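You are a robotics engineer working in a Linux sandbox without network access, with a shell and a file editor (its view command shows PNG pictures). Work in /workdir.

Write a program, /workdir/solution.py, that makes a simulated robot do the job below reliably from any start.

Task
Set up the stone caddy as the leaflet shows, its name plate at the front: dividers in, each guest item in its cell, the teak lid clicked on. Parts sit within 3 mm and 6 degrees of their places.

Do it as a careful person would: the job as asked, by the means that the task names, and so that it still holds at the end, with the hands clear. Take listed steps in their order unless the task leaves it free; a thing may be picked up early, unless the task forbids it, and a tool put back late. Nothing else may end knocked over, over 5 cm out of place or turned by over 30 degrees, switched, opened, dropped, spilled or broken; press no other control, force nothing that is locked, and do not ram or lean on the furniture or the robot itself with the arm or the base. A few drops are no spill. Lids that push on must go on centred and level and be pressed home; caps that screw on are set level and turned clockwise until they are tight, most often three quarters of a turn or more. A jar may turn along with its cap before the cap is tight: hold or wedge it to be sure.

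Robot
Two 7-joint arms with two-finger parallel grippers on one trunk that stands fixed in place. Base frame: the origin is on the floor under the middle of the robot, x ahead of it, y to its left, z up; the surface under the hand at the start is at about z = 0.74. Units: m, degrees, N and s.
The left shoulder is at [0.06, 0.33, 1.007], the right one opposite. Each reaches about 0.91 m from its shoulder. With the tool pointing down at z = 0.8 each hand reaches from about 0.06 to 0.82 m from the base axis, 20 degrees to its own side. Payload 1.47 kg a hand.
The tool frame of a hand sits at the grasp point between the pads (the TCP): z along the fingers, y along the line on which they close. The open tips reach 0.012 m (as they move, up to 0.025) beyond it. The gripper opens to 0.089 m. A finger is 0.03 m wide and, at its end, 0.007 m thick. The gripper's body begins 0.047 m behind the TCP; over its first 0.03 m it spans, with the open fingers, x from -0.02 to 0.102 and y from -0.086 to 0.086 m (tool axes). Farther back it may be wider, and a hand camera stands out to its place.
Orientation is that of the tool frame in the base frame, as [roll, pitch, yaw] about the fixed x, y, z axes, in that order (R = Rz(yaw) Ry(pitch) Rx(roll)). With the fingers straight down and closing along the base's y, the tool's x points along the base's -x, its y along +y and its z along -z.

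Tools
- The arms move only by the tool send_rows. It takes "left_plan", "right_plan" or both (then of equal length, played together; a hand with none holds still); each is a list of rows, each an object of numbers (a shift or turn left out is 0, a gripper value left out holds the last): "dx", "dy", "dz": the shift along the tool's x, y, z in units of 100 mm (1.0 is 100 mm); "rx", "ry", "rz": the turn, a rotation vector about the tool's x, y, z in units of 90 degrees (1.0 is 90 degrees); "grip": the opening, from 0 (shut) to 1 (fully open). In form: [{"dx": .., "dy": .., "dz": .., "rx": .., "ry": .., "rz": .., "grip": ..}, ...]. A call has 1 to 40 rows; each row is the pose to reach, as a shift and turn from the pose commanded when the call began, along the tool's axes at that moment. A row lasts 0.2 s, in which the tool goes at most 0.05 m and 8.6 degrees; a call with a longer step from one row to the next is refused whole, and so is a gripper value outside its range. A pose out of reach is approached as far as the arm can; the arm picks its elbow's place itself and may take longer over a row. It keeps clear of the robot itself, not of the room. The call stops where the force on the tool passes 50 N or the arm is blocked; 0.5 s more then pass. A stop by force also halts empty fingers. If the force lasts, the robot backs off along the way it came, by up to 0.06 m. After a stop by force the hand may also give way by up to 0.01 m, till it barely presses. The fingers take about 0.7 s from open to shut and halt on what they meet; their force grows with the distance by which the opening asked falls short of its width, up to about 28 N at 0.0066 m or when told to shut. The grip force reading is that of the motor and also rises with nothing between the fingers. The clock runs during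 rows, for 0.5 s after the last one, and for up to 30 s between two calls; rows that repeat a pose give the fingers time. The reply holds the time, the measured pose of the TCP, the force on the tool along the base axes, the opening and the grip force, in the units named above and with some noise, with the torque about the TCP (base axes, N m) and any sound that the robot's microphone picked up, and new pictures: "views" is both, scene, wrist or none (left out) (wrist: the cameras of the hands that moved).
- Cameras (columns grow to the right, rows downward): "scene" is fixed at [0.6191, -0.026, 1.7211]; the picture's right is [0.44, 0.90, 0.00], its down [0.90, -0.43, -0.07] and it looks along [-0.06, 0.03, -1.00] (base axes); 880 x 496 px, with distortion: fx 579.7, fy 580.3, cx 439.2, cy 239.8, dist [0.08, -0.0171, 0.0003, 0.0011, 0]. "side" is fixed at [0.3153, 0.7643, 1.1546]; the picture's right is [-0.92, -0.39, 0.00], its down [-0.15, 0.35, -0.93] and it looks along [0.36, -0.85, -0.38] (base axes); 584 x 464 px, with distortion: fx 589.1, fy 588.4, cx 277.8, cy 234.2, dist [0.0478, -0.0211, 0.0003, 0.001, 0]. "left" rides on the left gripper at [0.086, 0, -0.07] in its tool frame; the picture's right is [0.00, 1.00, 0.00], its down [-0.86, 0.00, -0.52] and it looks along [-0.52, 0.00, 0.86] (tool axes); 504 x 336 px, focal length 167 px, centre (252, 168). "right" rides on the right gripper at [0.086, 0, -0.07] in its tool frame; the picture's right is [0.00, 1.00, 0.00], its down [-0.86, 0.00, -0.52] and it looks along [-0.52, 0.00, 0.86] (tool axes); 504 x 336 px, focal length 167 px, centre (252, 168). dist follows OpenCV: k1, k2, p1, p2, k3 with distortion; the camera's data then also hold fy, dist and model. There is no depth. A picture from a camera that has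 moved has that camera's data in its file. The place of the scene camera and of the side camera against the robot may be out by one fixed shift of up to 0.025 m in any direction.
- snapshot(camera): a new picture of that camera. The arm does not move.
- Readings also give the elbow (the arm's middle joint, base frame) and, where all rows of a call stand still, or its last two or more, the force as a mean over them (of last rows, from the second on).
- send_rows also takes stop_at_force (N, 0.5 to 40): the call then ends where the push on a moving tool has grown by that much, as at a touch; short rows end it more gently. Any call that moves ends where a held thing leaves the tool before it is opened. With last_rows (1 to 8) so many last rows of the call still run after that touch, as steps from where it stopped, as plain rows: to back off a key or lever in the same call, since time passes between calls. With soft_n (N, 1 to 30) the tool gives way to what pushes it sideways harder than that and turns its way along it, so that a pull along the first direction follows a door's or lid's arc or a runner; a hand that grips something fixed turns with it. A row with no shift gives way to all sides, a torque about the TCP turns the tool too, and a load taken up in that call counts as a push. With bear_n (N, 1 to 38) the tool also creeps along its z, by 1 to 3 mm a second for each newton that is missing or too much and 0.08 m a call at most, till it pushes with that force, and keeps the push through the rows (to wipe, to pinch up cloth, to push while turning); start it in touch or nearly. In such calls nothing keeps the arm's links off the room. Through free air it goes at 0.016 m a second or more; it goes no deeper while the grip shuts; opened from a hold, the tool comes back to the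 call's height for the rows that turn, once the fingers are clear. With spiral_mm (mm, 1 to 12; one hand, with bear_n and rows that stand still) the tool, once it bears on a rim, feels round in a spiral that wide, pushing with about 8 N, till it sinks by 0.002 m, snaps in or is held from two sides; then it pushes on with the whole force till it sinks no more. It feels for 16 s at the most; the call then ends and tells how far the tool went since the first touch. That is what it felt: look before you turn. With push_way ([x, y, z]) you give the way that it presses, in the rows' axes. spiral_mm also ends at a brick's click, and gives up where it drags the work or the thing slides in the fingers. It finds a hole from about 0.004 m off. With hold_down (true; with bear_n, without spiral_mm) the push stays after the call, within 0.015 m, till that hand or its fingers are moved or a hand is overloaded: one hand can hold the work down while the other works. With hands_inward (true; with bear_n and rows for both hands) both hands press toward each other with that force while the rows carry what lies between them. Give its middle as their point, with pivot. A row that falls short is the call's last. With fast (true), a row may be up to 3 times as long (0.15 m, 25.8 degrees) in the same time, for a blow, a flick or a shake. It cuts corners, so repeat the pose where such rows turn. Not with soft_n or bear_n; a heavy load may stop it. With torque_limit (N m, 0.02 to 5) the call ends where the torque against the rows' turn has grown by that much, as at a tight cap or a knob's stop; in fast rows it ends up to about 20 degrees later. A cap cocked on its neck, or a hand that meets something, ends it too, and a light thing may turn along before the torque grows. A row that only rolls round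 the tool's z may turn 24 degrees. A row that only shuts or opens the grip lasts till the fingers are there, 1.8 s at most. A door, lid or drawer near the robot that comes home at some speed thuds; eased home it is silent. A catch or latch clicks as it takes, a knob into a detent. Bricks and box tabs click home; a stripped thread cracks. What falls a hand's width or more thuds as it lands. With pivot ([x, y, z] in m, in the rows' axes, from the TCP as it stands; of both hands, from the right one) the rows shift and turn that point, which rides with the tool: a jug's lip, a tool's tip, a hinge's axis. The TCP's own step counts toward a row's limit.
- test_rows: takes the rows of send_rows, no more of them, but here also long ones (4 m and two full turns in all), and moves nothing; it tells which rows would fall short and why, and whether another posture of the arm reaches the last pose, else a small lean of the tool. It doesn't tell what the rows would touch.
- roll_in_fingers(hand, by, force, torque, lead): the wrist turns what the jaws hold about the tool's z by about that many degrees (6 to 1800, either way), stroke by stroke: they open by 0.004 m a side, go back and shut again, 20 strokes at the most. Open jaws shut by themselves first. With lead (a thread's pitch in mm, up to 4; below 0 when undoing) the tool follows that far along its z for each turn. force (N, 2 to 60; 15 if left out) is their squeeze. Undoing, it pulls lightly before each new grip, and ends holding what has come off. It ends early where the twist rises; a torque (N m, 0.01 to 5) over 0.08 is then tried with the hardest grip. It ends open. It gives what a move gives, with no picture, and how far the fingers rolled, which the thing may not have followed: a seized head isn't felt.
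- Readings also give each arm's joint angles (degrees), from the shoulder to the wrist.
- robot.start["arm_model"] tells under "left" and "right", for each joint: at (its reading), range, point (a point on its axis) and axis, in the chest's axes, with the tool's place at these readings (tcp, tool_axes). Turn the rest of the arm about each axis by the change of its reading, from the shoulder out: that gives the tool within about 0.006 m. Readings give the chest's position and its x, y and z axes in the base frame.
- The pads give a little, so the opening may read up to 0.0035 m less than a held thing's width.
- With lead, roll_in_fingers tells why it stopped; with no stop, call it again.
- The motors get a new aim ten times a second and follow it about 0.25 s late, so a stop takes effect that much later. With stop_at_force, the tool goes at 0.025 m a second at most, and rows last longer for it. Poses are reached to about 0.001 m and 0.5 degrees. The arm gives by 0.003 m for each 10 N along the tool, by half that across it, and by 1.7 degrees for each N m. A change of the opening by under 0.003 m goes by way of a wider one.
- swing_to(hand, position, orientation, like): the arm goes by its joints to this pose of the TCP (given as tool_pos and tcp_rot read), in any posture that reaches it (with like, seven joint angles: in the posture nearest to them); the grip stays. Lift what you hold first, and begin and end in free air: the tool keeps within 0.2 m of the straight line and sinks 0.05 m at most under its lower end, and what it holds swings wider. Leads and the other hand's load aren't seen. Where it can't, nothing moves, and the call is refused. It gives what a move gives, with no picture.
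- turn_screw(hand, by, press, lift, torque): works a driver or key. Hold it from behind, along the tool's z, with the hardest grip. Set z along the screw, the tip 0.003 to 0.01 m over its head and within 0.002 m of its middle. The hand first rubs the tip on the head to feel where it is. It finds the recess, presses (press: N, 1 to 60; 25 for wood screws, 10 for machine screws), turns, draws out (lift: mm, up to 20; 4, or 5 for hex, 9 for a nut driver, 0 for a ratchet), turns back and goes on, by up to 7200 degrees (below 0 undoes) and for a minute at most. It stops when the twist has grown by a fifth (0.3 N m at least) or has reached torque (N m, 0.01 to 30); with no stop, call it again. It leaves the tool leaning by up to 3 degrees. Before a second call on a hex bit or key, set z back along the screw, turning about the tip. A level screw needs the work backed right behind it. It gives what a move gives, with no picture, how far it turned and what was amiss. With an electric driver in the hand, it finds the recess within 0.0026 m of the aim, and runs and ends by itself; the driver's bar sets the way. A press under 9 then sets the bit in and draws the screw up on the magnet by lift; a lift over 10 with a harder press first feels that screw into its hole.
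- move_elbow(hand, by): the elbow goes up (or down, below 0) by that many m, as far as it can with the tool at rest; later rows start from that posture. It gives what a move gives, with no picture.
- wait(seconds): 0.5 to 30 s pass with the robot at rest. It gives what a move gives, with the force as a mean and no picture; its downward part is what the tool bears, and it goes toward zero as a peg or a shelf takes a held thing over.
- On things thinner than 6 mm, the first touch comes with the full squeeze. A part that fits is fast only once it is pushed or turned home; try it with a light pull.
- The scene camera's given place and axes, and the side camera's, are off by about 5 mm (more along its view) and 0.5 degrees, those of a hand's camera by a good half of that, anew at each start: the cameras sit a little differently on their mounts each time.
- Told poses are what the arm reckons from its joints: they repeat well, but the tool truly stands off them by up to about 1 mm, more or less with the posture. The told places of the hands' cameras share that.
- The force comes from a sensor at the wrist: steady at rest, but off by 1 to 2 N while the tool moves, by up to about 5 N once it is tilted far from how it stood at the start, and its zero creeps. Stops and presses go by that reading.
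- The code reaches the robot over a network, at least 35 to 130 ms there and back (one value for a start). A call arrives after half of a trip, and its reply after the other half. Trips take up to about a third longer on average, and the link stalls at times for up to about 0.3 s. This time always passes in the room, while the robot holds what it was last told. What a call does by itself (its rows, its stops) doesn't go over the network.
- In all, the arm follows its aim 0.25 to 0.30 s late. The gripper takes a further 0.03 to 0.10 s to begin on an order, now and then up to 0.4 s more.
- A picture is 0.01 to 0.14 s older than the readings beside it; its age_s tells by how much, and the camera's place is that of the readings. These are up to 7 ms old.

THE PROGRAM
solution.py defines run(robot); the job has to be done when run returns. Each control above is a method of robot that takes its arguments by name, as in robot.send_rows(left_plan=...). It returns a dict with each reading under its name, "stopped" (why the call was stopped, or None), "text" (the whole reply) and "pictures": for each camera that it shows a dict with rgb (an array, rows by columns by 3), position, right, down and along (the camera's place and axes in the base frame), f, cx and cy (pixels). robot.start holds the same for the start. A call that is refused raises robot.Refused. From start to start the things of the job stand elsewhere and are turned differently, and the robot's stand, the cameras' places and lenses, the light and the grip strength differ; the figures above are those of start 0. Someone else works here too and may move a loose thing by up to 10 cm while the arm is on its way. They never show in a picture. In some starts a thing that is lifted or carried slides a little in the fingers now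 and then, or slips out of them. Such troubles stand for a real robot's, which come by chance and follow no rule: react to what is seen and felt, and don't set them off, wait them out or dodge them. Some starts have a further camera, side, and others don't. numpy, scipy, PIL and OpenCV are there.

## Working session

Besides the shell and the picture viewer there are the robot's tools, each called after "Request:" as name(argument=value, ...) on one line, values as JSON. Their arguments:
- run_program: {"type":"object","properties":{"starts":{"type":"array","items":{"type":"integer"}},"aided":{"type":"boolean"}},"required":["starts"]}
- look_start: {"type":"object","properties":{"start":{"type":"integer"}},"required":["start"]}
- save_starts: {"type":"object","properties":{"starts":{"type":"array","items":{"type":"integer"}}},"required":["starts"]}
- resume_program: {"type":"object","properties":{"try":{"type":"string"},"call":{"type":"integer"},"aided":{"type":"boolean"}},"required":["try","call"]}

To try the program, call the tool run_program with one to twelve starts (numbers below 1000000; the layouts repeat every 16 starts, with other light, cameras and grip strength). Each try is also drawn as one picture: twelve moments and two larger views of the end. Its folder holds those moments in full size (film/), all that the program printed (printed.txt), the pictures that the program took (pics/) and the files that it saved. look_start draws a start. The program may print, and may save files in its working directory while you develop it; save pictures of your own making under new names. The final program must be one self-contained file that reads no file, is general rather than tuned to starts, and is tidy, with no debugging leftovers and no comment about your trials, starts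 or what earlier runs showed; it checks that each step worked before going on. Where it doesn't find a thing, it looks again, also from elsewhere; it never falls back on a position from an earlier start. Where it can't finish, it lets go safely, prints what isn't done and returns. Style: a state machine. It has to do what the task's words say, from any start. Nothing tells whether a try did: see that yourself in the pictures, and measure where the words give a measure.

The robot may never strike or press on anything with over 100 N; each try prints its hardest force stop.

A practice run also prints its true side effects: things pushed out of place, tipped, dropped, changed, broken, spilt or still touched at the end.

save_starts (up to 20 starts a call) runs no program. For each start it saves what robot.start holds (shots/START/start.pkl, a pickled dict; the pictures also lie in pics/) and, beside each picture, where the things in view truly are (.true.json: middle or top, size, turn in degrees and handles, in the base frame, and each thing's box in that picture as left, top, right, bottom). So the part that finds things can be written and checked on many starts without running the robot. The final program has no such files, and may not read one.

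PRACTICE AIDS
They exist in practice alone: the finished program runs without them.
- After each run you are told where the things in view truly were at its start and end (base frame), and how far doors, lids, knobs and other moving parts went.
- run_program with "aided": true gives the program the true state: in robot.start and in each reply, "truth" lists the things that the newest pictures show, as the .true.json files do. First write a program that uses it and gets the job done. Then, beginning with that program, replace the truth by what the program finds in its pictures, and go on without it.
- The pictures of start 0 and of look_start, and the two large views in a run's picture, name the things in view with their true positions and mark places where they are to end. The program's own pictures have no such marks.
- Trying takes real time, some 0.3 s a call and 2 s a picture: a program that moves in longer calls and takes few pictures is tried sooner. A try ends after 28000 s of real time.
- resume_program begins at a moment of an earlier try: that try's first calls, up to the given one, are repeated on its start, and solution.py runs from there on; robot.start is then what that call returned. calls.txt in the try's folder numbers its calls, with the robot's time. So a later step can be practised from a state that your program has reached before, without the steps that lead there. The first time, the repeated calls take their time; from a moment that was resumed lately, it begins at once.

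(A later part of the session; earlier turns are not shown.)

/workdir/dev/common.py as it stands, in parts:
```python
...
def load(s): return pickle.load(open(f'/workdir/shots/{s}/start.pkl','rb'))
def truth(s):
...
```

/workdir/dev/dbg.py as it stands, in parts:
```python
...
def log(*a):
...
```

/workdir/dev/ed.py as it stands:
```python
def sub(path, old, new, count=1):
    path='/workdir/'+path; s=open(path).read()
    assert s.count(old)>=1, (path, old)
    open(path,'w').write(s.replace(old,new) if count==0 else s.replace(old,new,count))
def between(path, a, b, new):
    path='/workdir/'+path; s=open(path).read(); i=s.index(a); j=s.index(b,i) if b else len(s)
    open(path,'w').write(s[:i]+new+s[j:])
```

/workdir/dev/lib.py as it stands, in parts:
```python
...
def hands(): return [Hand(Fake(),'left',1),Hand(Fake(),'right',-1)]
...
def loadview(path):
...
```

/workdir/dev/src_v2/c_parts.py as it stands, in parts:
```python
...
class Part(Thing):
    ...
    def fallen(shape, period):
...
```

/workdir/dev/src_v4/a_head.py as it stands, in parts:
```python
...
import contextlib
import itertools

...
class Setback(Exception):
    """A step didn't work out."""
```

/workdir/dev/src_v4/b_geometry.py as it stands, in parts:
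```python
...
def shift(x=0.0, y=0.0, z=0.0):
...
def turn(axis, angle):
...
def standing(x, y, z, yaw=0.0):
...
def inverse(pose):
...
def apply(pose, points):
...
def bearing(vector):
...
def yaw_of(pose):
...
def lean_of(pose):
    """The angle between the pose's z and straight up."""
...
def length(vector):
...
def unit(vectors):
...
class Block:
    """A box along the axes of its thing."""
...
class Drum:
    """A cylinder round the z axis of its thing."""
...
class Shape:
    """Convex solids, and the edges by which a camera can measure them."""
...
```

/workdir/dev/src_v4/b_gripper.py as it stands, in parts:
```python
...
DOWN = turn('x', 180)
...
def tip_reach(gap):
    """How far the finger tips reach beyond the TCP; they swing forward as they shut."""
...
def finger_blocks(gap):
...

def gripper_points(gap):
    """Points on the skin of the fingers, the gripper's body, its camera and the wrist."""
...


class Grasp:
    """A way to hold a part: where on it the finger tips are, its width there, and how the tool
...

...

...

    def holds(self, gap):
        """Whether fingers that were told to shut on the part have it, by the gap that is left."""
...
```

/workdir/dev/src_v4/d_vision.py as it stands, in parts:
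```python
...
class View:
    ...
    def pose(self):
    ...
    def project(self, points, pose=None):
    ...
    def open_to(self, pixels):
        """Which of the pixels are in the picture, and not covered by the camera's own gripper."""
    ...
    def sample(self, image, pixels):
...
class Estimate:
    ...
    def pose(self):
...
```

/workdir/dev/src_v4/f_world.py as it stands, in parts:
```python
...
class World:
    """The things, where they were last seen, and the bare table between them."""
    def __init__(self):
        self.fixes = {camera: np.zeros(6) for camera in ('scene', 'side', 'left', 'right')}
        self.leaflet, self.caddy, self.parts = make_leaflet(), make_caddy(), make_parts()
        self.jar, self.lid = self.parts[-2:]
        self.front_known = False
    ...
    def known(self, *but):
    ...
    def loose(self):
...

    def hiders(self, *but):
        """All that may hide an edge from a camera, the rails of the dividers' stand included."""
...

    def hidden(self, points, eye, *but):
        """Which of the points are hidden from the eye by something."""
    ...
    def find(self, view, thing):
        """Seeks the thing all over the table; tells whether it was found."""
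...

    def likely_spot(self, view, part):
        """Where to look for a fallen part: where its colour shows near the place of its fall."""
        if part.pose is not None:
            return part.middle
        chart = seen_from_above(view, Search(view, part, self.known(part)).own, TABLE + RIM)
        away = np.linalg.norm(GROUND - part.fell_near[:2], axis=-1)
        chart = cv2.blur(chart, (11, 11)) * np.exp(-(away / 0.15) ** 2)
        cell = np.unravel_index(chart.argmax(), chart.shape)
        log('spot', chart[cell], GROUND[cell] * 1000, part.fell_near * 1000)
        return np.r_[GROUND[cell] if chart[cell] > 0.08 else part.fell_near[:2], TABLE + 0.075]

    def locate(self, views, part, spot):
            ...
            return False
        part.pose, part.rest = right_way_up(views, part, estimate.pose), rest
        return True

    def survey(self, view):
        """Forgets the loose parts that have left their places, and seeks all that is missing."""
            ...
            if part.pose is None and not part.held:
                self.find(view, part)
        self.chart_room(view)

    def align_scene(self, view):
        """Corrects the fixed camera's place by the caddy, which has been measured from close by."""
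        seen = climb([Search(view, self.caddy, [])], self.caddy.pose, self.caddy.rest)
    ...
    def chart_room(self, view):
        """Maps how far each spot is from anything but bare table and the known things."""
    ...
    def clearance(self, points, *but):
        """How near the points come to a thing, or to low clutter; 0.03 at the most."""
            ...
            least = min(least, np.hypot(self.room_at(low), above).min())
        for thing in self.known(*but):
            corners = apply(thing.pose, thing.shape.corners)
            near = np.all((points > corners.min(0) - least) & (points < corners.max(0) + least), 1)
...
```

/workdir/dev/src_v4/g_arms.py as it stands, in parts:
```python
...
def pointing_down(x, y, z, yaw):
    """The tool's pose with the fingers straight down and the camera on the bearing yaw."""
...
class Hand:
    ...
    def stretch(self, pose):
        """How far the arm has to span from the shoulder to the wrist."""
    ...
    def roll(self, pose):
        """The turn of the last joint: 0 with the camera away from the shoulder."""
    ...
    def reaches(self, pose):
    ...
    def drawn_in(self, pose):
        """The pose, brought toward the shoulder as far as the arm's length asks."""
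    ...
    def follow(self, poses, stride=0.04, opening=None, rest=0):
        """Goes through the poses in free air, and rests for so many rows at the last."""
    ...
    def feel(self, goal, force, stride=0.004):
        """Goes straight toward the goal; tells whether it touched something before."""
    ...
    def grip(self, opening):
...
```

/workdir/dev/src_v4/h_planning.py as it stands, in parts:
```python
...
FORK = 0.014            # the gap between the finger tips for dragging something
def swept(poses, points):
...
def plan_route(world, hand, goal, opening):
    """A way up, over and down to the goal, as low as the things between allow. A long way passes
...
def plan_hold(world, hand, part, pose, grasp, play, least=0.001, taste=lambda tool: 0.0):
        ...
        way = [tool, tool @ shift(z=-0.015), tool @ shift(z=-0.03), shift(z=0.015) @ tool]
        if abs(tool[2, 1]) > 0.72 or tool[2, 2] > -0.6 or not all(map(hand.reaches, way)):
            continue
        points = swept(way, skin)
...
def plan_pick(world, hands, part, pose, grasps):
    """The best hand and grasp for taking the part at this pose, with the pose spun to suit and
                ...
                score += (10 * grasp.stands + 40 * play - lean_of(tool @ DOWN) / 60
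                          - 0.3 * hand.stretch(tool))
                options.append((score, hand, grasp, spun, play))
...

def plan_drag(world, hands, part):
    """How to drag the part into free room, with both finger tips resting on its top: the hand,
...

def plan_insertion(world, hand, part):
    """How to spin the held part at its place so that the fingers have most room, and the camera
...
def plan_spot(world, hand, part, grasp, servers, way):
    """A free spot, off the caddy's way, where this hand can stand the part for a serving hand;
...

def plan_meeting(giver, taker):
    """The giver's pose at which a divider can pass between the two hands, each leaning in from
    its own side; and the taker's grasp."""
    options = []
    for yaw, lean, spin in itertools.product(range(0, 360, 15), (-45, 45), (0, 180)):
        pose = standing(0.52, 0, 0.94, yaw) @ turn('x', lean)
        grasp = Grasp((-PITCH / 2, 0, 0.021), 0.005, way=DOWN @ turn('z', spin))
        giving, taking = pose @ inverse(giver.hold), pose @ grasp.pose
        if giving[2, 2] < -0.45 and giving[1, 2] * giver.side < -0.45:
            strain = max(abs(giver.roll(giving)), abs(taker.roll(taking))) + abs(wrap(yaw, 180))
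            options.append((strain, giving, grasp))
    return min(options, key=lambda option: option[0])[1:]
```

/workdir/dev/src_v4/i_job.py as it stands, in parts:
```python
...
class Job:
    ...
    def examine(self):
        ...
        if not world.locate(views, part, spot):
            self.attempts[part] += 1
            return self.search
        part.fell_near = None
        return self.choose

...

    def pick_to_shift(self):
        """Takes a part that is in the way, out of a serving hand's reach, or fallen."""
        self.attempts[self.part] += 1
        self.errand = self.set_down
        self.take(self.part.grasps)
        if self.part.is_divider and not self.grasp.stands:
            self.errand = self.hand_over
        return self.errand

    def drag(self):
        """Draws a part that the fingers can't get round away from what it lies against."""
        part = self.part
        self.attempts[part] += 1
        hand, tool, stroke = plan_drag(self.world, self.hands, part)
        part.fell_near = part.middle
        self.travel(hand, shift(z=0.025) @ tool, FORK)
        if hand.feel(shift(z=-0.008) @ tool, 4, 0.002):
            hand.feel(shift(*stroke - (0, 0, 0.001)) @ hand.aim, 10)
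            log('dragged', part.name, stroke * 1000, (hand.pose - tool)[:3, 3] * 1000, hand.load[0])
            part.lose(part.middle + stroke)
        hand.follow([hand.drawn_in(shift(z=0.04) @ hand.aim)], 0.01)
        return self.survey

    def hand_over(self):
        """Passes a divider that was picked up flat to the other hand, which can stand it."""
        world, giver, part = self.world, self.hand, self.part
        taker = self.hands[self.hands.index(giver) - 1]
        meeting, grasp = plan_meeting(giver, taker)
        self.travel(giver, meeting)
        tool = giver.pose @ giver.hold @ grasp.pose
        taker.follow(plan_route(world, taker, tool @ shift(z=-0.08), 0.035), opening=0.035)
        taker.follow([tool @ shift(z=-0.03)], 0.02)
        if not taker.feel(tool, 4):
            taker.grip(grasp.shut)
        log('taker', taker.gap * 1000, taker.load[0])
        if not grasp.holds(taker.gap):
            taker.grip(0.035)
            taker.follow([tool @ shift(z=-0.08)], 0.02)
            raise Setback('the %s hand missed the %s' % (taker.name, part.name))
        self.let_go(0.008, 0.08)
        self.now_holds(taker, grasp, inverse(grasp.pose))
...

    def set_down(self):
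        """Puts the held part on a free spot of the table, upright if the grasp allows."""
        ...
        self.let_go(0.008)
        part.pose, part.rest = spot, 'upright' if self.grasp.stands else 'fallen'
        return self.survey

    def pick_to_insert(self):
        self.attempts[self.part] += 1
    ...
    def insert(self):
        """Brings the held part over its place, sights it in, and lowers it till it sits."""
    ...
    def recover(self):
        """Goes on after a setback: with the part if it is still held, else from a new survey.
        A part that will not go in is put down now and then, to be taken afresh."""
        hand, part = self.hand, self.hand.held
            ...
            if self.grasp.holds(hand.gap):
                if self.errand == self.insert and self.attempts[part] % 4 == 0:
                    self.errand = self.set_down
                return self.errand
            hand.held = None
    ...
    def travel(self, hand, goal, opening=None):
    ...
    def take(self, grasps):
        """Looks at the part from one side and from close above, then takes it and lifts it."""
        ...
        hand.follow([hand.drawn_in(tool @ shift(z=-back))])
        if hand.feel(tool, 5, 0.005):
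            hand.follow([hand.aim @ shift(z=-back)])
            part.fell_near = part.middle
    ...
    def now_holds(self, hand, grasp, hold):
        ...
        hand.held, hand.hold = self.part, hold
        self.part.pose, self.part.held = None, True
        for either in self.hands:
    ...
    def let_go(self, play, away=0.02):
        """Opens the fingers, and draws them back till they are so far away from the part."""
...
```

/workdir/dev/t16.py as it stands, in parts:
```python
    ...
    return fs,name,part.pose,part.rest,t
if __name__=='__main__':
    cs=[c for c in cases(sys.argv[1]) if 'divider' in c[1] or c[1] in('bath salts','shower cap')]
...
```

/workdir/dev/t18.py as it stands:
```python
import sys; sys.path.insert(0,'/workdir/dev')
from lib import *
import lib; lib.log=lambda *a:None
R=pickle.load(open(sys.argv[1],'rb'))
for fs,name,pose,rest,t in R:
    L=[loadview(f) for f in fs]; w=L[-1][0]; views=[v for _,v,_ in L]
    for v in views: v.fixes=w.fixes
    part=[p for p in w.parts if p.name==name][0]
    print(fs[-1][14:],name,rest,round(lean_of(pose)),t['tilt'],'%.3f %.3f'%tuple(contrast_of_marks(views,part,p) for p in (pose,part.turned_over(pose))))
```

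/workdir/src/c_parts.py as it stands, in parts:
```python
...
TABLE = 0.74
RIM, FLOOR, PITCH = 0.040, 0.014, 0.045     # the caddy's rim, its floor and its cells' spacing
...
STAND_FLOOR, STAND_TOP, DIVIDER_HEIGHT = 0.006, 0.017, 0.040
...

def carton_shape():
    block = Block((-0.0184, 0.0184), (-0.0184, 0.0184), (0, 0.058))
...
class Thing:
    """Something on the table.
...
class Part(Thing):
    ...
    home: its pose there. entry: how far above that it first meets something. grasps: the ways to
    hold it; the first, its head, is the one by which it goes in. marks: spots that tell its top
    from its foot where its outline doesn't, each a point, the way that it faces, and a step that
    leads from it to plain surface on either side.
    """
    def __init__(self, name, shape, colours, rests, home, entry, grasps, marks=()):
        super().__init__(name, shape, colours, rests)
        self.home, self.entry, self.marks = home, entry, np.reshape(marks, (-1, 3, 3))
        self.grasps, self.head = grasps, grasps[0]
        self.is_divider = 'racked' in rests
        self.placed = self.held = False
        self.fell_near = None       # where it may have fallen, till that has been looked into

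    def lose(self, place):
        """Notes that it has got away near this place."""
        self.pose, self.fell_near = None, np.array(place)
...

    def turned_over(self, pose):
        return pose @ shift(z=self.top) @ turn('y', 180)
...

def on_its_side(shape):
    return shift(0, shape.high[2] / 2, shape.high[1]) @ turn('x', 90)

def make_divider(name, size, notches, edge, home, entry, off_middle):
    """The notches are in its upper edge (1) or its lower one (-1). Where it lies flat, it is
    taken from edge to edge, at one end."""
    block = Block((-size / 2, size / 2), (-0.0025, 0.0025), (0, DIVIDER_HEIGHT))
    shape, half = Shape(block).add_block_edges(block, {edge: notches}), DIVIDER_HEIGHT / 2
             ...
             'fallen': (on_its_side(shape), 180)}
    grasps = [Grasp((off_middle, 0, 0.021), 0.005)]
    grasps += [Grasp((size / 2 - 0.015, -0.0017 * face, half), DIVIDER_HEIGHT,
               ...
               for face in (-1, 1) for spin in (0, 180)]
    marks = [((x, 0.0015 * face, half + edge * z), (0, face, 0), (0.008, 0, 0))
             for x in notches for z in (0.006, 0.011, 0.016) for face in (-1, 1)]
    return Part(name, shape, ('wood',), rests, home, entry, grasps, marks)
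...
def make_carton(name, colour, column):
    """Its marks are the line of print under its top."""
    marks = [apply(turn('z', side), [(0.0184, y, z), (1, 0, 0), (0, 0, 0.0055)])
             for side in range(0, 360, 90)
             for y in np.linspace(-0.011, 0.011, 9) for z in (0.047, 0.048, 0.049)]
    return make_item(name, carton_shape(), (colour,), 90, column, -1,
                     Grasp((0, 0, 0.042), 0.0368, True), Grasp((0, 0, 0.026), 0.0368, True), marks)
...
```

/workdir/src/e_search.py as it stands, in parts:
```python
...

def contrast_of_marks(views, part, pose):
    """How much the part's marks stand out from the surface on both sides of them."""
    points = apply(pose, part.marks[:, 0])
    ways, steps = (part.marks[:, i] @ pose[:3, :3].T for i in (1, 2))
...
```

```bash
cd /workdir; cat > /tmp/e2.py <<'E'
import sys; sys.path.insert(0,'/workdir/dev')
from ed import *
sub('src/c_parts.py','''hold it; the first, its head, is the one by which it goes in. marks: spots that tell its top
    from its foot where its outline doesn't, each a point, the way that it faces, and a step that
    leads from it to plain surface on either side.''',
'''hold it; the first, its head, is the one by which it goes in. marks: what tells its top from
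    its foot where its outline doesn't; each has points, the way that they face, and a step that
    leads from them to plain surface on either side.''')
sub('src/c_parts.py','np.reshape(marks, (-1, 3, 3))','marks')
sub('src/c_parts.py','''        self.placed = self.held = False
        self.fell_near = None       # where it may have fallen, till that has been looked into
''','''        self.placed = self.held = False
        self.fell_near = None       # where it may have fallen, till that has been looked into
        self.in_doubt = False       # whether it may be the other way up
        self.vain = []              # the poses of the tool from which it couldn't be taken or moved
''')
sub('src/c_parts.py','''    marks = [((x, 0.0015 * face, half + edge * z), (0, face, 0), (0.008, 0, 0))
             for x in notches for z in (0.006, 0.011, 0.016) for face in (-1, 1)]''',
'''    slots = [(x, 0.0015, half + edge * z) for x in notches for z in (0.004, 0.008, 0.012, 0.016)]
    marks = [[apply(turn('z', side), item) for item in (slots, (0, 1, 0), (0.008, 0, 0))]
             for side in (0, 180)]''')
between('src/c_parts.py',"    marks = [apply(turn('z', side), [(0.0184","    return make_item(name, carton_shape",
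'''    line = [(0.0184, y, z) for y in np.linspace(-0.011, 0.011, 9) for z in (0.047, 0.048, 0.049)]
    marks = [[apply(turn('z', side), item) for item in (line, (1, 0, 0), (0, 0, 0.0055))]
             for side in range(0, 360, 90)]
''')
between('src/e_search.py','\n\ndef contrast_of_marks',None,'')
sub('src/f_world.py','''        part.pose, part.rest = right_way_up(views, part, estimate.pose), rest
        return True
''','''        part.pose, part.rest = estimate.pose, rest
        return True

    def contrast_of_marks(self, views, part, pose):
        """How much the part's best seen mark stands out from the surface on both sides of it."""
        best = 0.0
        for view, (points, way, step) in itertools.product(views, part.marks):
            points, way, step = apply(pose, points), pose[:3, :3] @ way, pose[:3, :3] @ step
            pixels, eye = view.project(np.array([points, points - step, points + step])), view.pose[:3, 3]
            shown = view.open_to(pixels[0]) & ~self.hidden(points + way * 0.004, eye, part)
            if shown.mean() > 0.4 and unit(eye - points[0]) @ way > 0.25:
                colours = np.log(view.sample(view.rgb, pixels) + 10)[:, shown]
                best = max(best, np.linalg.norm(colours[1:] - colours[0], axis=-1).min(0).mean())
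        return best

    def judge_way_up(self, views, part):
        """Turns the pose of a part over if its marks show better so. Where they don't tell, the
        more upright pose is taken."""
        poses = part.pose, part.turned_over(part.pose)
        contrasts = [self.contrast_of_marks(views, part, pose) for pose in poses]
        log('   marks', *contrasts)
        part.in_doubt = max(contrasts) < 2 * min(contrasts) + 0.08
        part.pose = poses[np.argmax([pose[2, 2] for pose in poses] if part.in_doubt else contrasts)]
''')
E
python /tmp/e2.py; sed -i 's/tuple(contrast_of_marks/tuple(w.contrast_of_marks/' dev/t18.py; python dev/t18.py dev/out/marks.pkl
```

```text
024_start10/views/098.pkl first short divider fallen 90 90 1.150 0.060
024_start10/views/155.pkl first short divider upright 0 0 0.723 0.040
024_start12/views/145.pkl second short divider racked 0 0 0.000 0.092
024_start12/views/506.pkl bath salts upright 0 0 0.352 0.059
024_start9/views/090.pkl long divider astray 99 99 2.046 0.034
024_start9/views/110.pkl long divider astray 100 99 1.386 0.035
024_start9/views/408.pkl shower cap astray 0 0 0.240 0.101
024_start9/views/432.pkl shower cap astray 0 0 0.217 0.059
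024_start9/views/455.pkl shower cap astray 90 90 0.458 0.042
024_start9/views/480.pkl shower cap fallen 90 90 0.601 0.028
025_start11/views/135.pkl first short divider racked 0 0 0.000 0.052
025_start11/views/405.pkl bath salts astray 33 33 0.382 0.015
025_start11/views/473.pkl shower cap fallen 90 90 0.390 0.028
025_start13/views/093.pkl long divider astray 17 17 1.019 0.063
025_start13/views/135.pkl long divider upright 0 0 0.867 0.105
025_start13/views/185.pkl first short divider upright 0 0 0.000 0.044
025_start13/views/231.pkl second short divider astray 90 90 0.042 3.516
025_start14/views/095.pkl long divider fallen 90 90 1.119 0.031
025_start14/views/171.pkl first short divider astray 42 42 0.574 0.032
025_start14/views/187.pkl first short divider astray 41 41 0.607 0.043
025_start14/views/201.pkl first short divider astray 41 41 0.218 0.034
025_start15/views/057.pkl long divider racked 0 0 1.389 0.000
025_start15/views/107.pkl first short divider racked 0 0 0.000 0.064
025_start15/views/115.pkl second short divider astray 112 113 2.362 0.151
025_start15/views/161.pkl second short divider astray 68 113 0.041 3.005
025_start15/views/182.pkl second short divider astray 68 113 0.059 2.734
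025_start15/views/202.pkl second short divider astray 68 113 0.080 2.687
025_start15/views/540.pkl bath salts fallen 90 90 0.372 0.043
025_start15/views/610.pkl shower cap fallen 90 90 0.566 0.076
```

```bash
cd /workdir; cat > /tmp/e3.py <<'E'
import sys; sys.path.insert(0,'/workdir/dev')
from ed import *
# gripper
between('src/b_gripper.py','def gripper_points','class Grasp','''def bulk_solids():
    """The gripper's body, its camera and the wrist."""
    return [Block((-0.022, 0.022), (-0.05, 0.05), (-0.08, -0.047)),
            Block((0.02, 0.106), (-0.025, 0.025), (-0.16, -0.058)),
            Drum(0.045, -0.16, -0.075), Drum(0.06, -0.32, -0.16)]


@functools.lru_cache(maxsize=200)
def gripper_points(gap):
    """Points on the skin of the whole gripper, closer together on the fingers."""
    blocks = finger_blocks(gap)
    return np.vstack([block.skin(0.008) for block in blocks[:4] + blocks[5:9]]
                     + [solid.skin(0.02) for solid in blocks[4::5] + bulk_solids()])


''')
sub('src/a_head.py','import itertools','import functools\nimport itertools')
# parts
sub('src/c_parts.py','''def carton_shape''','''def stand_shape():
    """The dividers' stand: a plate with three pairs of rails along x."""
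    rails = [Block((-0.036, 0.036), (y - 0.007, y + 0.007), (0, STAND_TOP)) for y in (-0.045, 0, 0.045)]
    return Shape(Block((-0.04, 0.04), (-0.065, 0.065), (0, STAND_FLOOR)), *rails)


def carton_shape''')
sub('src/c_parts.py','''def on_its_side''','''def make_stand():
    return Thing('stand', stand_shape(), ('dark',), {'upright': (np.eye(4), 180)})


def on_its_side''')
between('src/c_parts.py','def make_divider',"    block = Block((-size",'''def divider_grasps(size):
    """By the faces, at either end and from all round; and, for where it lies flat, from edge to
    edge at one end."""
    half = DIVIDER_HEIGHT / 2
    by_faces = [Grasp((-end * (size / 2 - half), 0, half), 0.005, way=DOWN @ turn('y', end * slant))
                for slant in (0, 15, 30, 45, 68, 90, 112, 135, 158, 180) for end in (-1, 1)]
    by_edges = [Grasp((size / 2 - inset, -0.0017 * face, half), DIVIDER_HEIGHT,
                      way=turn('z', -slant * face) @ turn('x', 90 * face) @ turn('z', spin))
                for inset, slant in ((0.015, 0), (-0.002, 0), (0.008, -25))
                for face in (-1, 1) for spin in (0, 180)]
    return by_faces + by_edges


def make_divider(name, size, notches, edge, home, entry, off_middle):
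    """The notches are in its upper edge (1) or its lower one (-1)."""
''')
between('src/c_parts.py',"    grasps = [Grasp((off_middle","    slots = ",'''    grasps = [Grasp((off_middle, 0, 0.021), 0.005)] + divider_grasps(size)
''')
between('src/c_parts.py',"        self.fell_near = None  ","    def turned_over",'''        self.fell_near = None       # where it may have fallen, till that has been looked into
        self.looked = []            # the spots at which it has been sought in vain since
        self.in_doubt = False       # whether it may be the other way up
        self.tried = []             # the poses of the finger tips that have failed to take it

    def lose(self, place):
        """Notes that it has got away near this place."""
        self.pose, self.fell_near, self.looked = None, np.array(place), []
        self.placed = self.held = False

    def has_failed(self, tips):
        return any(length((tips - other)[:3, 3]) < 0.007 and abs(tips[:3, 1] @ other[:3, 1]) > 0.95
                   for other in self.tried)

''')
sub('src/b_gripper.py','''class Grasp:''','''def tips_of(tool, gap):
    return tool @ shift(z=tip_reach(gap))


class Grasp:''')
# world
sub('src/f_world.py','''        self.leaflet, self.caddy, self.parts = make_leaflet(), make_caddy(), make_parts()
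''','''        self.leaflet, self.stand = make_leaflet(), make_stand()
        self.caddy, self.parts = make_caddy(), make_parts()
''')
between('src/f_world.py','    def hiders','    def hidden','''    def obstacles(self, *but):
        return self.known(*but) + [self.stand] * (self.stand.pose is not None)

    def hiders(self, *but):
        return [(thing.shape, thing.pose) for thing in self.obstacles(*but)]

''')
sub('src/f_world.py','''        for thing in self.known(*but):
            corners''','''        for thing in self.obstacles(*but):
            corners''')
sub('src/f_world.py','''                self.find(view, part)
        self.chart_room(view)''','''                self.find(view, part)
        racked = [part.pose for part in self.loose() if part.pose is not None and part.rest == 'racked']
        if len(racked) == 3:
            self.stand.pose = standing(*np.mean(racked, axis=0)[:2, 3], TABLE, yaw_of(racked[0]))
        self.chart_room(view)''')
between('src/f_world.py','    def likely_spot','        cell = np.unravel','''    def likely_spot(self, view, part):
        """Where to look for a fallen part: where its colour shows near the place of its fall, or
        farther off once that has been in vain."""
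        if part.pose is not None:
            return part.middle
        chart = seen_from_above(view, Search(view, part, self.known(part)).own, TABLE + RIM)
        away = np.linalg.norm(GROUND - part.fell_near[:2], axis=-1) / (1 + 2 * len(part.looked))
        chart = cv2.blur(chart, (11, 11)) * np.exp(-(away / 0.15) ** 2)
        for spot in part.looked:
            chart[np.linalg.norm(GROUND - spot[:2], axis=-1) < 0.05] = 0
''')
sub('src/f_world.py','''        part.pose, part.rest = estimate.pose, rest
        return True
''','''        part.pose, part.rest, part.fell_near = estimate.pose, rest, None
        if len(part.shape.solids) == 1:
            self.judge_way_up(views, part)
        return True
''')
between('src/f_world.py','    def judge_way_up','    def survey','''    def judge_way_up(self, views, part):
        """For a part whose outline is the same both ways up: turns its pose over if the marks show
        better so. Where they don't tell, the more upright pose is taken."""
        poses = part.pose, part.turned_over(part.pose)
        contrasts = [self.contrast_of_marks(views, part, pose) for pose in poses]
        log('   marks', *contrasts)
        part.in_doubt = max(contrasts) < 2 * min(contrasts) + 0.15
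        part.pose = poses[np.argmax([pose[2, 2] for pose in poses] if part.in_doubt else contrasts)]

''')
# planning
sub('src/h_planning.py','''        if abs(tool[2, 1]) > 0.72 or tool[2, 2] > -0.6 or not all(map(hand.reaches, way)):
            continue''','''        if (abs(tool[2, 1]) > 0.72 or tool[2, 2] > -0.6 or not all(map(hand.reaches, way))
                or part.has_failed(tips_of(tool, grasp.width))):
            continue''')
sub('src/h_planning.py','''                          - 0.3 * hand.stretch(tool))''','''                          - 0.3 * hand.stretch(tool) - 0.01 * grasps.index(grasp))''')
between('src/h_planning.py','def plan_drag','def plan_insertion','''def from_behind(part, stroke):
    """Poses of the tool from which the shut fingers would push the part, the lowest first."""
    def distance(tool):
        return part.shape.distance(apply(inverse(part.pose) @ tool, gripper_points(0))).min()

    top = apply(part.pose, part.shape.corners)[:, 2].max()
    for z, yaw in itertools.product(np.arange(TABLE + 0.002, top, 0.003), (90, -90, 0, 180)):
        tool = pointing_down(*part.middle[:2], z + tip_reach(0), bearing(stroke) + yaw)
        way = [shift(*-unit(stroke) * back) @ tool for back in np.arange(0, 0.12, 0.004)]
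        distances = np.array([distance(pose) for pose in way])
        if distances.min() < -0.002 and distances[-1] > 0.003:
            yield way[np.flatnonzero(distances <= 0.003)[-1] + 1], 0


def from_above(part, stroke):
    """Poses of the tool with both finger tips, a little apart, resting on the part's top."""
    column = part.middle + np.arange(0, 0.07, 0.001)[:, None] * (0, 0, 1)
    top = column[part.shape.distance(apply(inverse(part.pose), column)) < 0][-1]
    axis = max((part.pose[:2, :3] * (part.shape.high - part.shape.low)).T, key=length)
    for lead, lean, flip in itertools.product((0, 0.01), (0, 30, -30), (0, 180)):
        yield (pointing_down(*top + unit(stroke) * lead, bearing(axis) + flip) @ shift(0.014 * np.sign(lean))
               @ turn('y', -lean) @ shift(-0.014 * np.sign(lean), 0, -tip_reach(FORK))), FORK


def plan_drag(world, hands, part):
    """How to move the part into free room without taking it: the hand, its pose and its gap to
    begin with, and the stroke."""
    def gain(stroke):
        rooms = [world.clearance(skin + stroke * s, part) for s in np.linspace(0, 1, 9)]
        return np.mean(rooms) + rooms[-1] + 10 * min(min(rooms) - rooms[0], 0) - 0.2 * length(stroke)

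    skin = apply(part.pose, part.shape.skin)
    axis = max((part.pose[:2, :3] * (part.shape.high - part.shape.low)).T, key=length)
    strokes = [apply(turn('z', bearing(axis) + heading), (size, 0, 0))
               for heading in range(0, 360, 30) for size in (0.04, 0.08)]
    for stroke in sorted(strokes, key=gain, reverse=True):
        for tool, gap in itertools.chain(from_behind(part, stroke), from_above(part, stroke)):
            way = [shift(z=0.03) @ tool] + between(tool, shift(*stroke) @ tool, 0.01) + [tool]
            able = [hand for hand in hands if all(map(hand.reaches, way))]
            if (able and not part.has_failed(tips_of(tool, gap))
                    and world.clearance(swept(way, gripper_points(gap)), part) > 0.001):
                return min(able, key=lambda hand: hand.stretch(tool)), tool, gap, stroke
    raise Setback('no hand can get at the %s' % part.name)


''')
between('src/h_planning.py','def plan_meeting',None,'''def plan_meeting(giver, taker):
    """How a divider can pass between the two hands, each leaning in from its own side: the
    giver's pose, and the taker's grasp with its pose in the giver's tool. The more upright that
    grasp is, the better."""
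    part, options = giver.held, []
    body, ahead = Shape(*finger_blocks(giver.gap), *bulk_solids()), np.array([0, 0, 1])
    for grasp, spin in itertools.product(part.grasps, part.spins()):
        taking = giver.hold @ spin @ grasp.pose
        way = [taking @ shift(z=-back) for back in (0, 0.04, 0.08)]
        if (grasp.width > part.head.width or abs(taking[2, 2]) > 0.5
                or body.distance(swept(way, gripper_points(0.035))).min() < 0.008):
            continue
        across, down = unit(ahead - taking[:3, 2]), unit(ahead + taking[:3, 2])
        frame = shift(*apply(giver.hold, part.shape.middle))
        frame[:3, :3] = np.c_[np.cross(across, down), across, down]
        for yaw in range(-45, 46, 15):
            giving = pointing_down(0.52, 0, 0.94, yaw + 90 - 90 * giver.side) @ inverse(frame)
            if giver.reaches(giving) and taker.reaches(giving @ taking):
                strain = max(abs(giver.roll(giving)), abs(taker.roll(giving @ taking))) + abs(yaw)
                options.append((strain + 10 * grasp.slant, giving, grasp, taking))
    if not options:
        raise Setback('the hands cannot pass the %s between them' % part.name)
    return min(options, key=lambda option: option[0])[1:]
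''')
# job
sub('src/i_job.py','''            self.attempts[part] += 1
            return self.search
        part.fell_near = None
        return self.choose''','''            self.attempts[part] += 1
            part.looked.append(spot)
            return self.search
        return self.choose''')
between('src/i_job.py','    def pick_to_shift','    def set_down','''    def pick_to_shift(self):
        """Takes a part that is in the way, out of a serving hand's reach, or fallen."""
        self.attempts[self.part] += 1
        self.errand = self.put_right
        self.take(self.part.grasps)
        return self.errand

    def put_right(self):
        """A divider goes from hand to hand till one has it by a grasp that stands."""
        return self.hand_over if self.part.is_divider and not self.grasp.stands else self.set_down

    def drag(self):
        """Moves a part that the fingers can't get round away from what it lies on or against."""
        part = self.part
        self.attempts[part] += 1
        hand, tool, gap, stroke = plan_drag(self.world, self.hands, part)
        part.tried.append(tips_of(tool, gap))
        self.travel(hand, shift(z=0.03) @ tool, gap)
        bears = hand.feel(shift(z=-0.008 if gap else 0) @ tool, 4, 0.002)
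        hand.feel(shift(*stroke - (0, 0, 0.001 * bears)) @ hand.aim, 10 if bears else 5)
        log('dragged', part.name, gap * 1000, bears, stroke * 1000, (hand.pose - tool)[:3, 3] * 1000, hand.load[0])
        part.lose(part.middle + (hand.pose - tool)[:3, 3])
        hand.follow([hand.drawn_in(shift(*unit(stroke) * -0.003 + (0, 0, 0.04)) @ hand.aim)], 0.01)
        return self.survey

    def hand_over(self):
        """Passes the held divider to the other hand."""
        world, giver, part = self.world, self.hand, self.part
        taker = self.hands[self.hands.index(giver) - 1]
        meeting, grasp, taking = plan_meeting(giver, taker)
        self.travel(giver, meeting)
        tool = giver.pose @ taking
        taker.follow(plan_route(world, taker, tool @ shift(z=-0.08), 0.035), opening=0.035)
        taker.follow([tool @ shift(z=-0.03)], 0.02)
        if not taker.feel(tool, 4):
            taker.grip(grasp.shut)
        log('taker', taker.gap * 1000, taker.load[0], 'slant', grasp.slant)
        if not grasp.holds(taker.gap):
            taker.grip(0.035)
            taker.follow([tool @ shift(z=-0.08)], 0.02)
            raise Setback('the %s hand missed the %s' % (taker.name, part.name))
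        self.let_go(0.008, 0.08)
        self.now_holds(taker, grasp, inverse(grasp.pose))
        return self.put_right

''')
sub('src/i_job.py','''        part.pose, part.rest = spot, 'upright' if self.grasp.stands else 'fallen'
''','''        part.pose, part.rest = spot, 'upright' if self.grasp.stands else 'fallen'
        if part.in_doubt:
            part.fell_near = part.middle
''')
sub('src/i_job.py','''                if self.errand == self.insert and self.attempts[part] % 4 == 0:
                    self.errand = self.set_down
                return self.errand''','''                if self.attempts[part] % 4:
                    return self.errand
                part.in_doubt = True
                return self.set_down''')
sub('src/i_job.py','''        A part that will not go in is put down now and then, to be taken afresh."""''','''        Now and then the part is put down instead, to be looked at and taken afresh."""''')
sub('src/i_job.py','''        if hand.feel(tool, 5, 0.005):
''','''        part.tried.append(tips_of(tool, grasp.width))
        if hand.feel(tool, 5, 0.005):
''')
sub('src/i_job.py','''        self.part.pose, self.part.held = None, True''','''        self.part.pose, self.part.held, self.part.tried = None, True, []''')
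E
python /tmp/e3.py; cat dev/t12.py; cat dev/t15.py
```

```text
import sys; sys.path.insert(0,'/workdir/dev')
from lib import *
import lib,time
lib.log=lambda *a:None
H=hands()
s=1
r=pickle.load(open(f'/workdir/runs/007_start{s}/scene.pkl','rb')); T=truth(s)
w,v=surveyed(r['pictures']['scene'],T)
w.caddy.pose=standing(0.56,-0.02,TABLE,-90)
w.room[:]=1
for p in w.parts: p.pose=None
rng=np.random.default_rng(0)
for idx in (0,1,3,6,8):
  p=w.parts[idx]
  for k in range(8):
    while True:
        x,y=rng.uniform(.4,.72),rng.uniform(-.3,.3)
        if max(abs(x-.56)-.055,abs(y+.02)-.077)>0.09: break
    yaw=rng.uniform(0,360); p.rest='fallen'; p.pose=standing(x,y,TABLE,yaw)@p.rests['fallen'][0]
    out='%s %.2f %.2f %3.0f:'%(p.name,x,y,yaw); t0=time.time()
    try:
      for step in range(3):
        pl=plan_pick(w,H,p,p.pose,p.grasps)
        if pl is None: out+=' NOPICK'; break
        hand,grasp,spun,play=pl; tool=spun@grasp.pose
        hand.pose=hand.aim=tool; hand.held=p; hand.hold=inverse(grasp.pose); p.pose=None; hand.gap=grasp.width
        out+=' %s slant %.0f lean %.0f'%(hand.name,grasp.slant,lean_of(tool@DOWN))
        if p.is_divider and not grasp.stands:
            taker=H[H.index(hand)-1]; meeting,grasp=plan_meeting(hand,taker)
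            plan_route(w,hand,meeting,None); tool=meeting@hand.hold@grasp.pose
            taker.aim=taker.pose=pointing_down(.27,.41*taker.side,1.0,90*taker.side+180); plan_route(w,taker,tool@shift(z=-.08),.035)
            out+=' meet g%.0f/%.0f t%.0f/%.0f'%(lean_of(meeting@DOWN),hand.roll(meeting),lean_of(tool@DOWN),taker.roll(tool))
            hand.held=None; hand=taker; hand.pose=hand.aim=tool; hand.held=p; hand.hold=inverse(grasp.pose)
        spot=plan_spot(w,hand,p,grasp,H,[]); tool=spot@inverse(hand.hold); plan_route(w,hand,shift(z=.016)@tool,None)
        hand.held=None; p.pose=spot; p.rest='upright' if grasp.stands else 'fallen'
        out+=' -> %s %s lean %.0f'%(p.rest,np.round(spot[:2,3],2),lean_of(tool@DOWN))
        if grasp.stands: break
    except Setback as e: out+=' '+str(e)
    for h in H: h.held=None
    print(out,'%.1fs'%(time.time()-t0)); p.pose=None
import sys; sys.path.insert(0,'/workdir/dev')
from lib import *
import lib,time
lib.log=lambda *a:None
H=hands()
w=World(); w.leaflet.pose=standing(0.95,0,TABLE,-90)@w.leaflet.rests['upright'][0]
w.caddy.pose=standing(0.56,-0.02,TABLE,-90); w.room[:]=1
for idx in (0,1,3,5,7,8,9):
  for i,p in enumerate(w.parts): p.placed=i<idx; p.pose=w.place_of(p) if i<idx else None; p.rest='upright'
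  p=w.parts[idx]
  for side in range(4):
   for yaw in (0,180,30,90):
    p.rest='fallen' if 'fallen' in p.rests else 'upright'; d=0.2
    while True:
        p.pose=w.caddy.pose@turn('z',90*side)@shift(0.01,d)@turn('z',90+yaw)@p.rests[p.rest][0]
        if w.clearance(apply(p.pose,p.shape.skin),p)<0.001: break
        d-=0.001
    t0=time.time(); pl=plan_pick(w,H,p,p.pose,p.grasps)
    if pl: out='pick %s slant %.0f w %.0f play %.0f lean %.0f side %.2f'%(pl[0].name,pl[1].slant,pl[1].width*1000,pl[3]*1000,lean_of(pl[2]@pl[1].pose@DOWN),(pl[2]@pl[1].pose)[2,1])
    else:
        try: h,tool,st=plan_drag(w,H,p); out='DRAG %s lean %.0f stroke %s'%(h.name,lean_of(tool@DOWN),np.round(st[:2]*1000))
        except Setback as e: out=str(e)
    if yaw in(0,180) or not pl: print(p.name,side,yaw,np.round(p.middle[:2]-w.caddy.middle[:2],2),out,'%.1f'%(time.time()-t0))
```

```bash
cd /workdir; sed -i 's/(0.008, -25))/(0.008, 25))/' src/c_parts.py; cat > dev/t19.py <<'E'
# plan the whole recovery of dividers from awkward poses
import sys; sys.path.insert(0,'/workdir/dev')
from lib import *
import lib,time
lib.log=lambda *a:None
H=hands()
def park(h): h.aim=h.pose=pointing_down(.27,.41*h.side,1.0,90*h.side+180); h.wound=lambda h=h:h.roll(h.aim)
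def recover(w,p):
    out=''; t0=time.time()
    try:
        pl=plan_pick(w,H,p,p.pose,p.grasps)
        if pl is None:
            h,tool,gap,st=plan_drag(w,H,p)
            return 'DRAG %s gap %.0f tips z %.0f stroke %s %.1fs'%(h.name,gap*1000,(tips_of(tool,gap)[2,3]-TABLE)*1000,np.round(st[:2]*1000),time.time()-t0)
        hand,grasp,spun,play=pl; tool=spun@grasp.pose
        for h in H: park(h)
        hand.pose=hand.aim=tool; hand.held=p; hand.hold=inverse(grasp.pose); p.pose=None; hand.gap=grasp.width
        out+=' %s #%d w %.0f slant %.0f lean %.0f play %.0f'%(hand.name,p.grasps.index(grasp),grasp.width*1000,grasp.slant,lean_of(tool@DOWN),play*1000)
        while not grasp.stands:
            taker=H[H.index(hand)-1]; meeting,grasp,taking=plan_meeting(hand,taker)
            plan_route(w,hand,meeting,None); tool=meeting@taking
            park(taker); plan_route(w,taker,tool@shift(z=-.08),.035)
            out+=' | meet g%.0f/%.0f t%.0f/%.0f #%d slant %.0f'%(lean_of(meeting@DOWN),hand.roll(meeting),lean_of(tool@DOWN),taker.roll(tool),p.grasps.index(grasp),grasp.slant)
            hand.held=None; hand=taker; hand.pose=hand.aim=tool; hand.held=p; hand.hold=inverse(grasp.pose); hand.gap=grasp.width
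        spot=plan_spot(w,hand,p,grasp,H,[]); tool=spot@inverse(hand.hold); plan_route(w,hand,shift(z=.016)@tool,None)
        out+=' -> %s lean %.0f'%(np.round(spot[:2,3],2),lean_of(tool@DOWN))
    except Setback as e: out+=' '+str(e)
    for h in H: h.held=None
    return out+' %.1fs'%(time.time()-t0)
if __name__=='__main__':
  for fs,name,pose,rest,t in pickle.load(open('/workdir/dev/out/marks.pkl','rb')):
    if 'divider' not in name or rest in('racked','upright'): continue
    w,v,d=loadview(fs[-1]); p=[p for p in w.parts if p.name==name][0]; p.pose,p.rest=pose,rest
    s=fs[-1].split('start')[1].split('/')[0]; st=[t for t in truth(int(s)) if 'stand' in t['name']][0]; w.stand.pose=standing(*st['centre'][:2],TABLE,st['yaw'])
    print(fs[-1][14:],name[:6],round(lean_of(pose)),recover(w,p))
  w=World(); w.leaflet.pose=standing(0.95,0,TABLE,-90)@w.leaflet.rests['upright'][0]
  w.caddy.pose=standing(0.56,-0.02,TABLE,-90); w.room[:]=1
  for p in w.parts[:2]:
    for pitch in (20,60,90,120,150,180):
      for yaw in (0,90):
        P=turn('z',yaw)@turn('y',pitch); P=shift(.55,.2,TABLE-apply(P,p.shape.corners)[:,2].min())@P
        p.pose,p.rest=P,'astray'; print(p.name[:6],pitch,yaw,recover(w,p))
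    p.pose=None
E
python dev/t19.py
```

```text
024_start10/views/098.pkl first  90  left #26 w 40 slant 90 lean 0 play 6 | meet g45/37 t45/-33 #1 slant 0 -> [ 0.4  -0.12] lean 0 1.0sTraceback (most recent call last):
  File "/workdir/dev/t19.py", line 34, in <module>
    s=fs[-1].split('start')[1].split('/')[0]; st=[t for t in truth(int(s)) if 'stand' in t['name']][0]; w.stand.pose=standing(*st['centre'][:2],TABLE,st['yaw'])
                                                 ~~~~~~~~~~~~~~~~~~~~~~~~~~~~~~~~~~~~~~~~~~~~~~~~~~^^^
IndexError: list index out of range
```

```bash
cd /workdir; cat dev/common.py; python - <<'E'
import sys; sys.path.insert(0,'dev')
from common import *
for s in range(16): print(s,[ (t['centre'],t['yaw']) for t in truth(s) if 'stand' in t['name']], [ (t['centre'],t['yaw']) for t in truth(s) if 'divider' in t['name'] and 'stand' not in t['name']])
E
```

```text
import pickle,cv2,numpy as np,json,glob
def load(s): return pickle.load(open(f'/workdir/shots/{s}/start.pkl','rb'))
def truth(s):
    out={}
    for f in glob.glob(f'/workdir/shots/{s}/pics/*.true.json'):
        for t in json.load(open(f))['things']:
            out[(t['name'],tuple(t['centre']))]=t
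    return sorted(out.values(),key=lambda t:t['name'])
def proj(p,P):
    P=np.asarray(P,float)-np.asarray(p['position'])
    x=P@np.asarray(p['right']);y=P@np.asarray(p['down']);z=P@np.asarray(p['along'])
    x=x/z;y=y/z
    if 'dist' in p:
        k1,k2,p1,p2,k3=p['dist'];r=x*x+y*y;g=1+k1*r+k2*r*r+k3*r**3
        x,y=x*g+2*p1*x*y+p2*(r+2*x*x),y*g+p1*(r+2*y*y)+2*p2*x*y
    return np.stack([p['cx']+p['f']*x,p['cy']+p.get('fy',p['f'])*y],-1)
def crop(p,P,r,k):
    u,v=proj(p,P); M=np.array([[k,0,-(u-r)*k],[0,k,-(v-r)*k]])
    return cv2.warpAffine(p['rgb'][:,:,::-1].copy(),M,(int(2*r*k),int(2*r*k)),flags=cv2.INTER_CUBIC)
def grid(ims,n):
    ims=list(ims)
    while len(ims)%n: ims.append(ims[0]*0)
    return np.vstack([np.hstack(ims[i:i+n]) for i in range(0,len(ims),n)])
0 [([0.587, 0.321, 0.748], -86.0)] [([0.543, 0.318, 0.766], -86.0), ([0.587, 0.321, 0.766], -86.0), ([0.632, 0.325, 0.766], -86.0)]
1 [([0.527, 0.203, 0.748], -116.0)] [([0.486, 0.222, 0.766], -116.0), ([0.527, 0.203, 0.766], -116.0), ([0.567, 0.183, 0.766], -116.0)]
2 [([0.621, 0.286, 0.748], -102.0)] [([0.577, 0.296, 0.766], -102.0), ([0.621, 0.286, 0.766], -102.0), ([0.665, 0.277, 0.766], -102.0)]
3 [([0.585, 0.132, 0.748], -74.0)] [([0.541, 0.12, 0.766], -74.0), ([0.585, 0.132, 0.766], -74.0), ([0.628, 0.144, 0.766], -74.0)]
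4 [([0.675, 0.288, 0.748], -104.0)] [([0.632, 0.299, 0.766], -104.0), ([0.675, 0.288, 0.766], -104.0), ([0.719, 0.277, 0.766], -104.0)]
5 [([0.539, 0.252, 0.748], -129.0)] [([0.503, 0.28, 0.766], -129.0), ([0.539, 0.252, 0.766], -129.0), ([0.574, 0.224, 0.766], -129.0)]
6 [([0.656, 0.228, 0.748], -85.0)] [([0.611, 0.224, 0.766], -85.0), ([0.656, 0.228, 0.766], -85.0), ([0.701, 0.232, 0.766], -85.0)]
7 [([0.725, 0.286, 0.748], -100.0)] [([0.681, 0.294, 0.766], -100.0), ([0.725, 0.286, 0.766], -100.0), ([0.769, 0.278, 0.766], -100.0)]
8 [([0.545, 0.068, 0.748], -79.0)] [([0.501, 0.059, 0.766], -79.0), ([0.545, 0.068, 0.766], -79.0), ([0.589, 0.077, 0.766], -79.0)]
9 [] [([0.636, 0.308, 0.766], -59.0), ([0.675, 0.331, 0.766], -59.0), ([0.713, 0.354, 0.766], -59.0)]
10 [([0.612, 0.203, 0.748], -63.0)] [([0.572, 0.182, 0.766], -63.0), ([0.612, 0.203, 0.766], -63.0), ([0.652, 0.223, 0.766], -63.0)]
11 [([0.632, 0.4, 0.748], -61.0)] [([0.593, 0.378, 0.766], -61.0), ([0.632, 0.4, 0.766], -61.0), ([0.671, 0.422, 0.766], -61.0)]
12 [([0.548, 0.286, 0.748], -74.0)] [([0.505, 0.273, 0.766], -74.0), ([0.548, 0.286, 0.766], -74.0), ([0.591, 0.298, 0.766], -74.0)]
13 [([0.609, 0.279, 0.748], -68.0)] [([0.567, 0.262, 0.766], -68.0), ([0.609, 0.279, 0.766], -68.0), ([0.651, 0.296, 0.766], -68.0)]
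14 [([0.636, 0.286, 0.748], -127.0)] [([0.6, 0.313, 0.766], -127.0), ([0.636, 0.286, 0.766], -127.0), ([0.672, 0.259, 0.766], -127.0)]
15 [] [([0.629, 0.233, 0.766], -106.0), ([0.672, 0.22, 0.766], -106.0), ([0.715, 0.207, 0.766], -106.0)]
```

```bash
cd /workdir; python - <<'E'
import sys; sys.path.insert(0,'dev')
from ed import *
sub('dev/t19.py',"st=[t for t in truth(int(s)) if 'stand' in t['name']][0]","st=[t for t in truth(int(s)) if 'short' in t['name']][0]")
E
python dev/t19.py
```

```text
024_start10/views/098.pkl first  90  left #26 w 40 slant 90 lean 0 play 6 | meet g45/37 t45/-33 #1 slant 0 -> [ 0.4  -0.12] lean 0 0.5s
024_start9/views/090.pkl long d 99  left #26 w 40 slant 90 lean 9 play 12 | meet g45/39 t45/-34 #0 slant 0 -> [ 0.37 -0.13] lean 0 0.5s
024_start9/views/110.pkl long d 100  left #26 w 40 slant 90 lean 10 play 12 | meet g45/39 t45/-34 #0 slant 0 -> [ 0.37 -0.13] lean 0 0.5s
025_start13/views/093.pkl long d 17  left #4 w 5 slant 15 lean 3 play 12 -> [0.47 0.29] lean 15 0.5s
025_start13/views/231.pkl second 90  left #21 w 40 slant 90 lean 1 play 12 | meet g45/-96 t45/11 #1 slant 0 -> [ 0.65 -0.06] lean 0 0.6s
025_start14/views/095.pkl long d 90  left #24 w 40 slant 90 lean 0 play 12 | meet g45/-149 t45/-34 #0 slant 0 -> [ 0.38 -0.03] lean 0 0.6s
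025_start14/views/171.pkl first  42  left #8 w 5 slant 45 lean 12 play 12 -> [0.55 0.2 ] lean 45 0.2s
025_start14/views/187.pkl first  41  left #8 w 5 slant 45 lean 11 play 12 -> [0.55 0.2 ] lean 45 0.3s
025_start14/views/201.pkl first  41  left #8 w 5 slant 45 lean 10 play 12 -> [0.55 0.2 ] lean 45 0.2s
025_start15/views/115.pkl second 112  left #27 w 40 slant 90 lean 22 play 12 | meet g45/32 t45/-35 #0 slant 0 -> [0.4  0.08] lean 0 0.9s
025_start15/views/161.pkl second 68  left #25 w 40 slant 90 lean 22 play 12 | meet g45/-95 t45/11 #1 slant 0 -> [0.4  0.08] lean 0 0.6s
025_start15/views/182.pkl second 68  left #25 w 40 slant 90 lean 22 play 12 | meet g45/-95 t45/11 #1 slant 0 -> [0.4  0.08] lean 0 0.5s
025_start15/views/202.pkl second 68  left #25 w 40 slant 90 lean 22 play 12 | meet g45/-95 t45/11 #1 slant 0 -> [0.4  0.08] lean 0 0.5s
long d 20 0  left #4 w 5 slant 15 lean 5 play 12 -> [0.52 0.2 ] lean 15 0.1s
long d 20 90  left #3 w 5 slant 15 lean 5 play 12 -> [0.55 0.18] lean 15 0.1s
long d 60 0  left #8 w 5 slant 45 lean 15 play 12 -> [0.55 0.2 ] lean 45 0.1s
long d 60 90  left #7 w 5 slant 45 lean 15 play 12 -> [0.55 0.2 ] lean 45 0.1s
long d 90 0  left #12 w 5 slant 90 lean 0 play 12 | meet g45/-59 t45/56 #0 slant 0 -> [ 0.38 -0.01] lean 0 0.2s
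long d 90 90  left #7 w 5 slant 45 lean 45 play 12 -> [0.55 0.24] lean 45 0.1s
long d 120 0  left #14 w 5 slant 112 lean 8 play 12 | meet g56/-58 t56/56 #0 slant 0 -> [ 0.38 -0.01] lean 0 0.2s
long d 120 90  left #13 w 5 slant 112 lean 8 play 12 | meet g56/91 t56/25 #0 slant 0 -> [ 0.38 -0.01] lean 0 0.2s
long d 150 0  left #18 w 5 slant 158 lean 8 play 12 | meet g56/90 t56/27 #11 slant 90 | meet g45/-90 t45/-25 #0 slant 0 -> [0.38 0.02] lean 0 0.3s
long d 150 90  left #17 w 5 slant 158 lean 8 play 12 | meet g56/-60 t56/60 #11 slant 90 | meet g45/-90 t45/-25 #0 slant 0 -> [0.38 0.02] lean 0 0.4s
long d 180 0  left #19 w 5 slant 180 lean 0 play 12 | meet g56/-58 t56/58 #9 slant 68 | meet g34/-90 t34/-25 #0 slant 0 -> [0.38 0.02] lean 0 0.3s
long d 180 90  left #19 w 5 slant 180 lean 0 play 12 | meet g56/-58 t56/58 #9 slant 68 | meet g34/-90 t34/-25 #0 slant 0 -> [0.38 0.02] lean 0 0.3s
first  20 0  left #4 w 5 slant 15 lean 5 play 12 -> [0.53 0.2 ] lean 15 0.1s
first  20 90  left #3 w 5 slant 15 lean 5 play 12 -> [0.55 0.18] lean 15 0.1s
first  60 0  left #8 w 5 slant 45 lean 15 play 12 -> [0.56 0.2 ] lean 45 0.1s
first  60 90  left #7 w 5 slant 45 lean 15 play 12 -> [0.55 0.21] lean 45 0.1s
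first  90 0  left #12 w 5 slant 90 lean 0 play 12 | meet g45/-57 t45/57 #0 slant 0 -> [ 0.4  -0.03] lean 0 0.4s
first  90 90  left #7 w 5 slant 45 lean 45 play 12 -> [0.55 0.24] lean 45 0.1s
first  120 0  left #14 w 5 slant 112 lean 8 play 12 | meet g56/-57 t56/57 #0 slant 0 -> [ 0.4  -0.03] lean 0 0.2s
first  120 90  left #13 w 5 slant 112 lean 8 play 12 | meet g56/92 t56/26 #0 slant 0 -> [ 0.4  -0.03] lean 0 0.2s
first  150 0  left #18 w 5 slant 158 lean 8 play 12 | meet g56/91 t56/26 #11 slant 90 | meet g45/-92 t45/-26 #0 slant 0 -> [0.4  0.03] lean 0 0.3s
first  150 90  left #17 w 5 slant 158 lean 8 play 12 | meet g56/-58 t56/58 #11 slant 90 | meet g45/-92 t45/-26 #0 slant 0 -> [0.4  0.03] lean 0 0.4s
first  180 0  left #19 w 5 slant 180 lean 0 play 12 | meet g56/-57 t56/57 #9 slant 68 | meet g34/-92 t34/-26 #0 slant 0 -> [0.4  0.03] lean 0 0.3s
first  180 90  left #19 w 5 slant 180 lean 0 play 12 | meet g56/-57 t56/57 #9 slant 68 | meet g34/-92 t34/-26 #0 slant 0 -> [0.4  0.03] lean 0 0.3s
```

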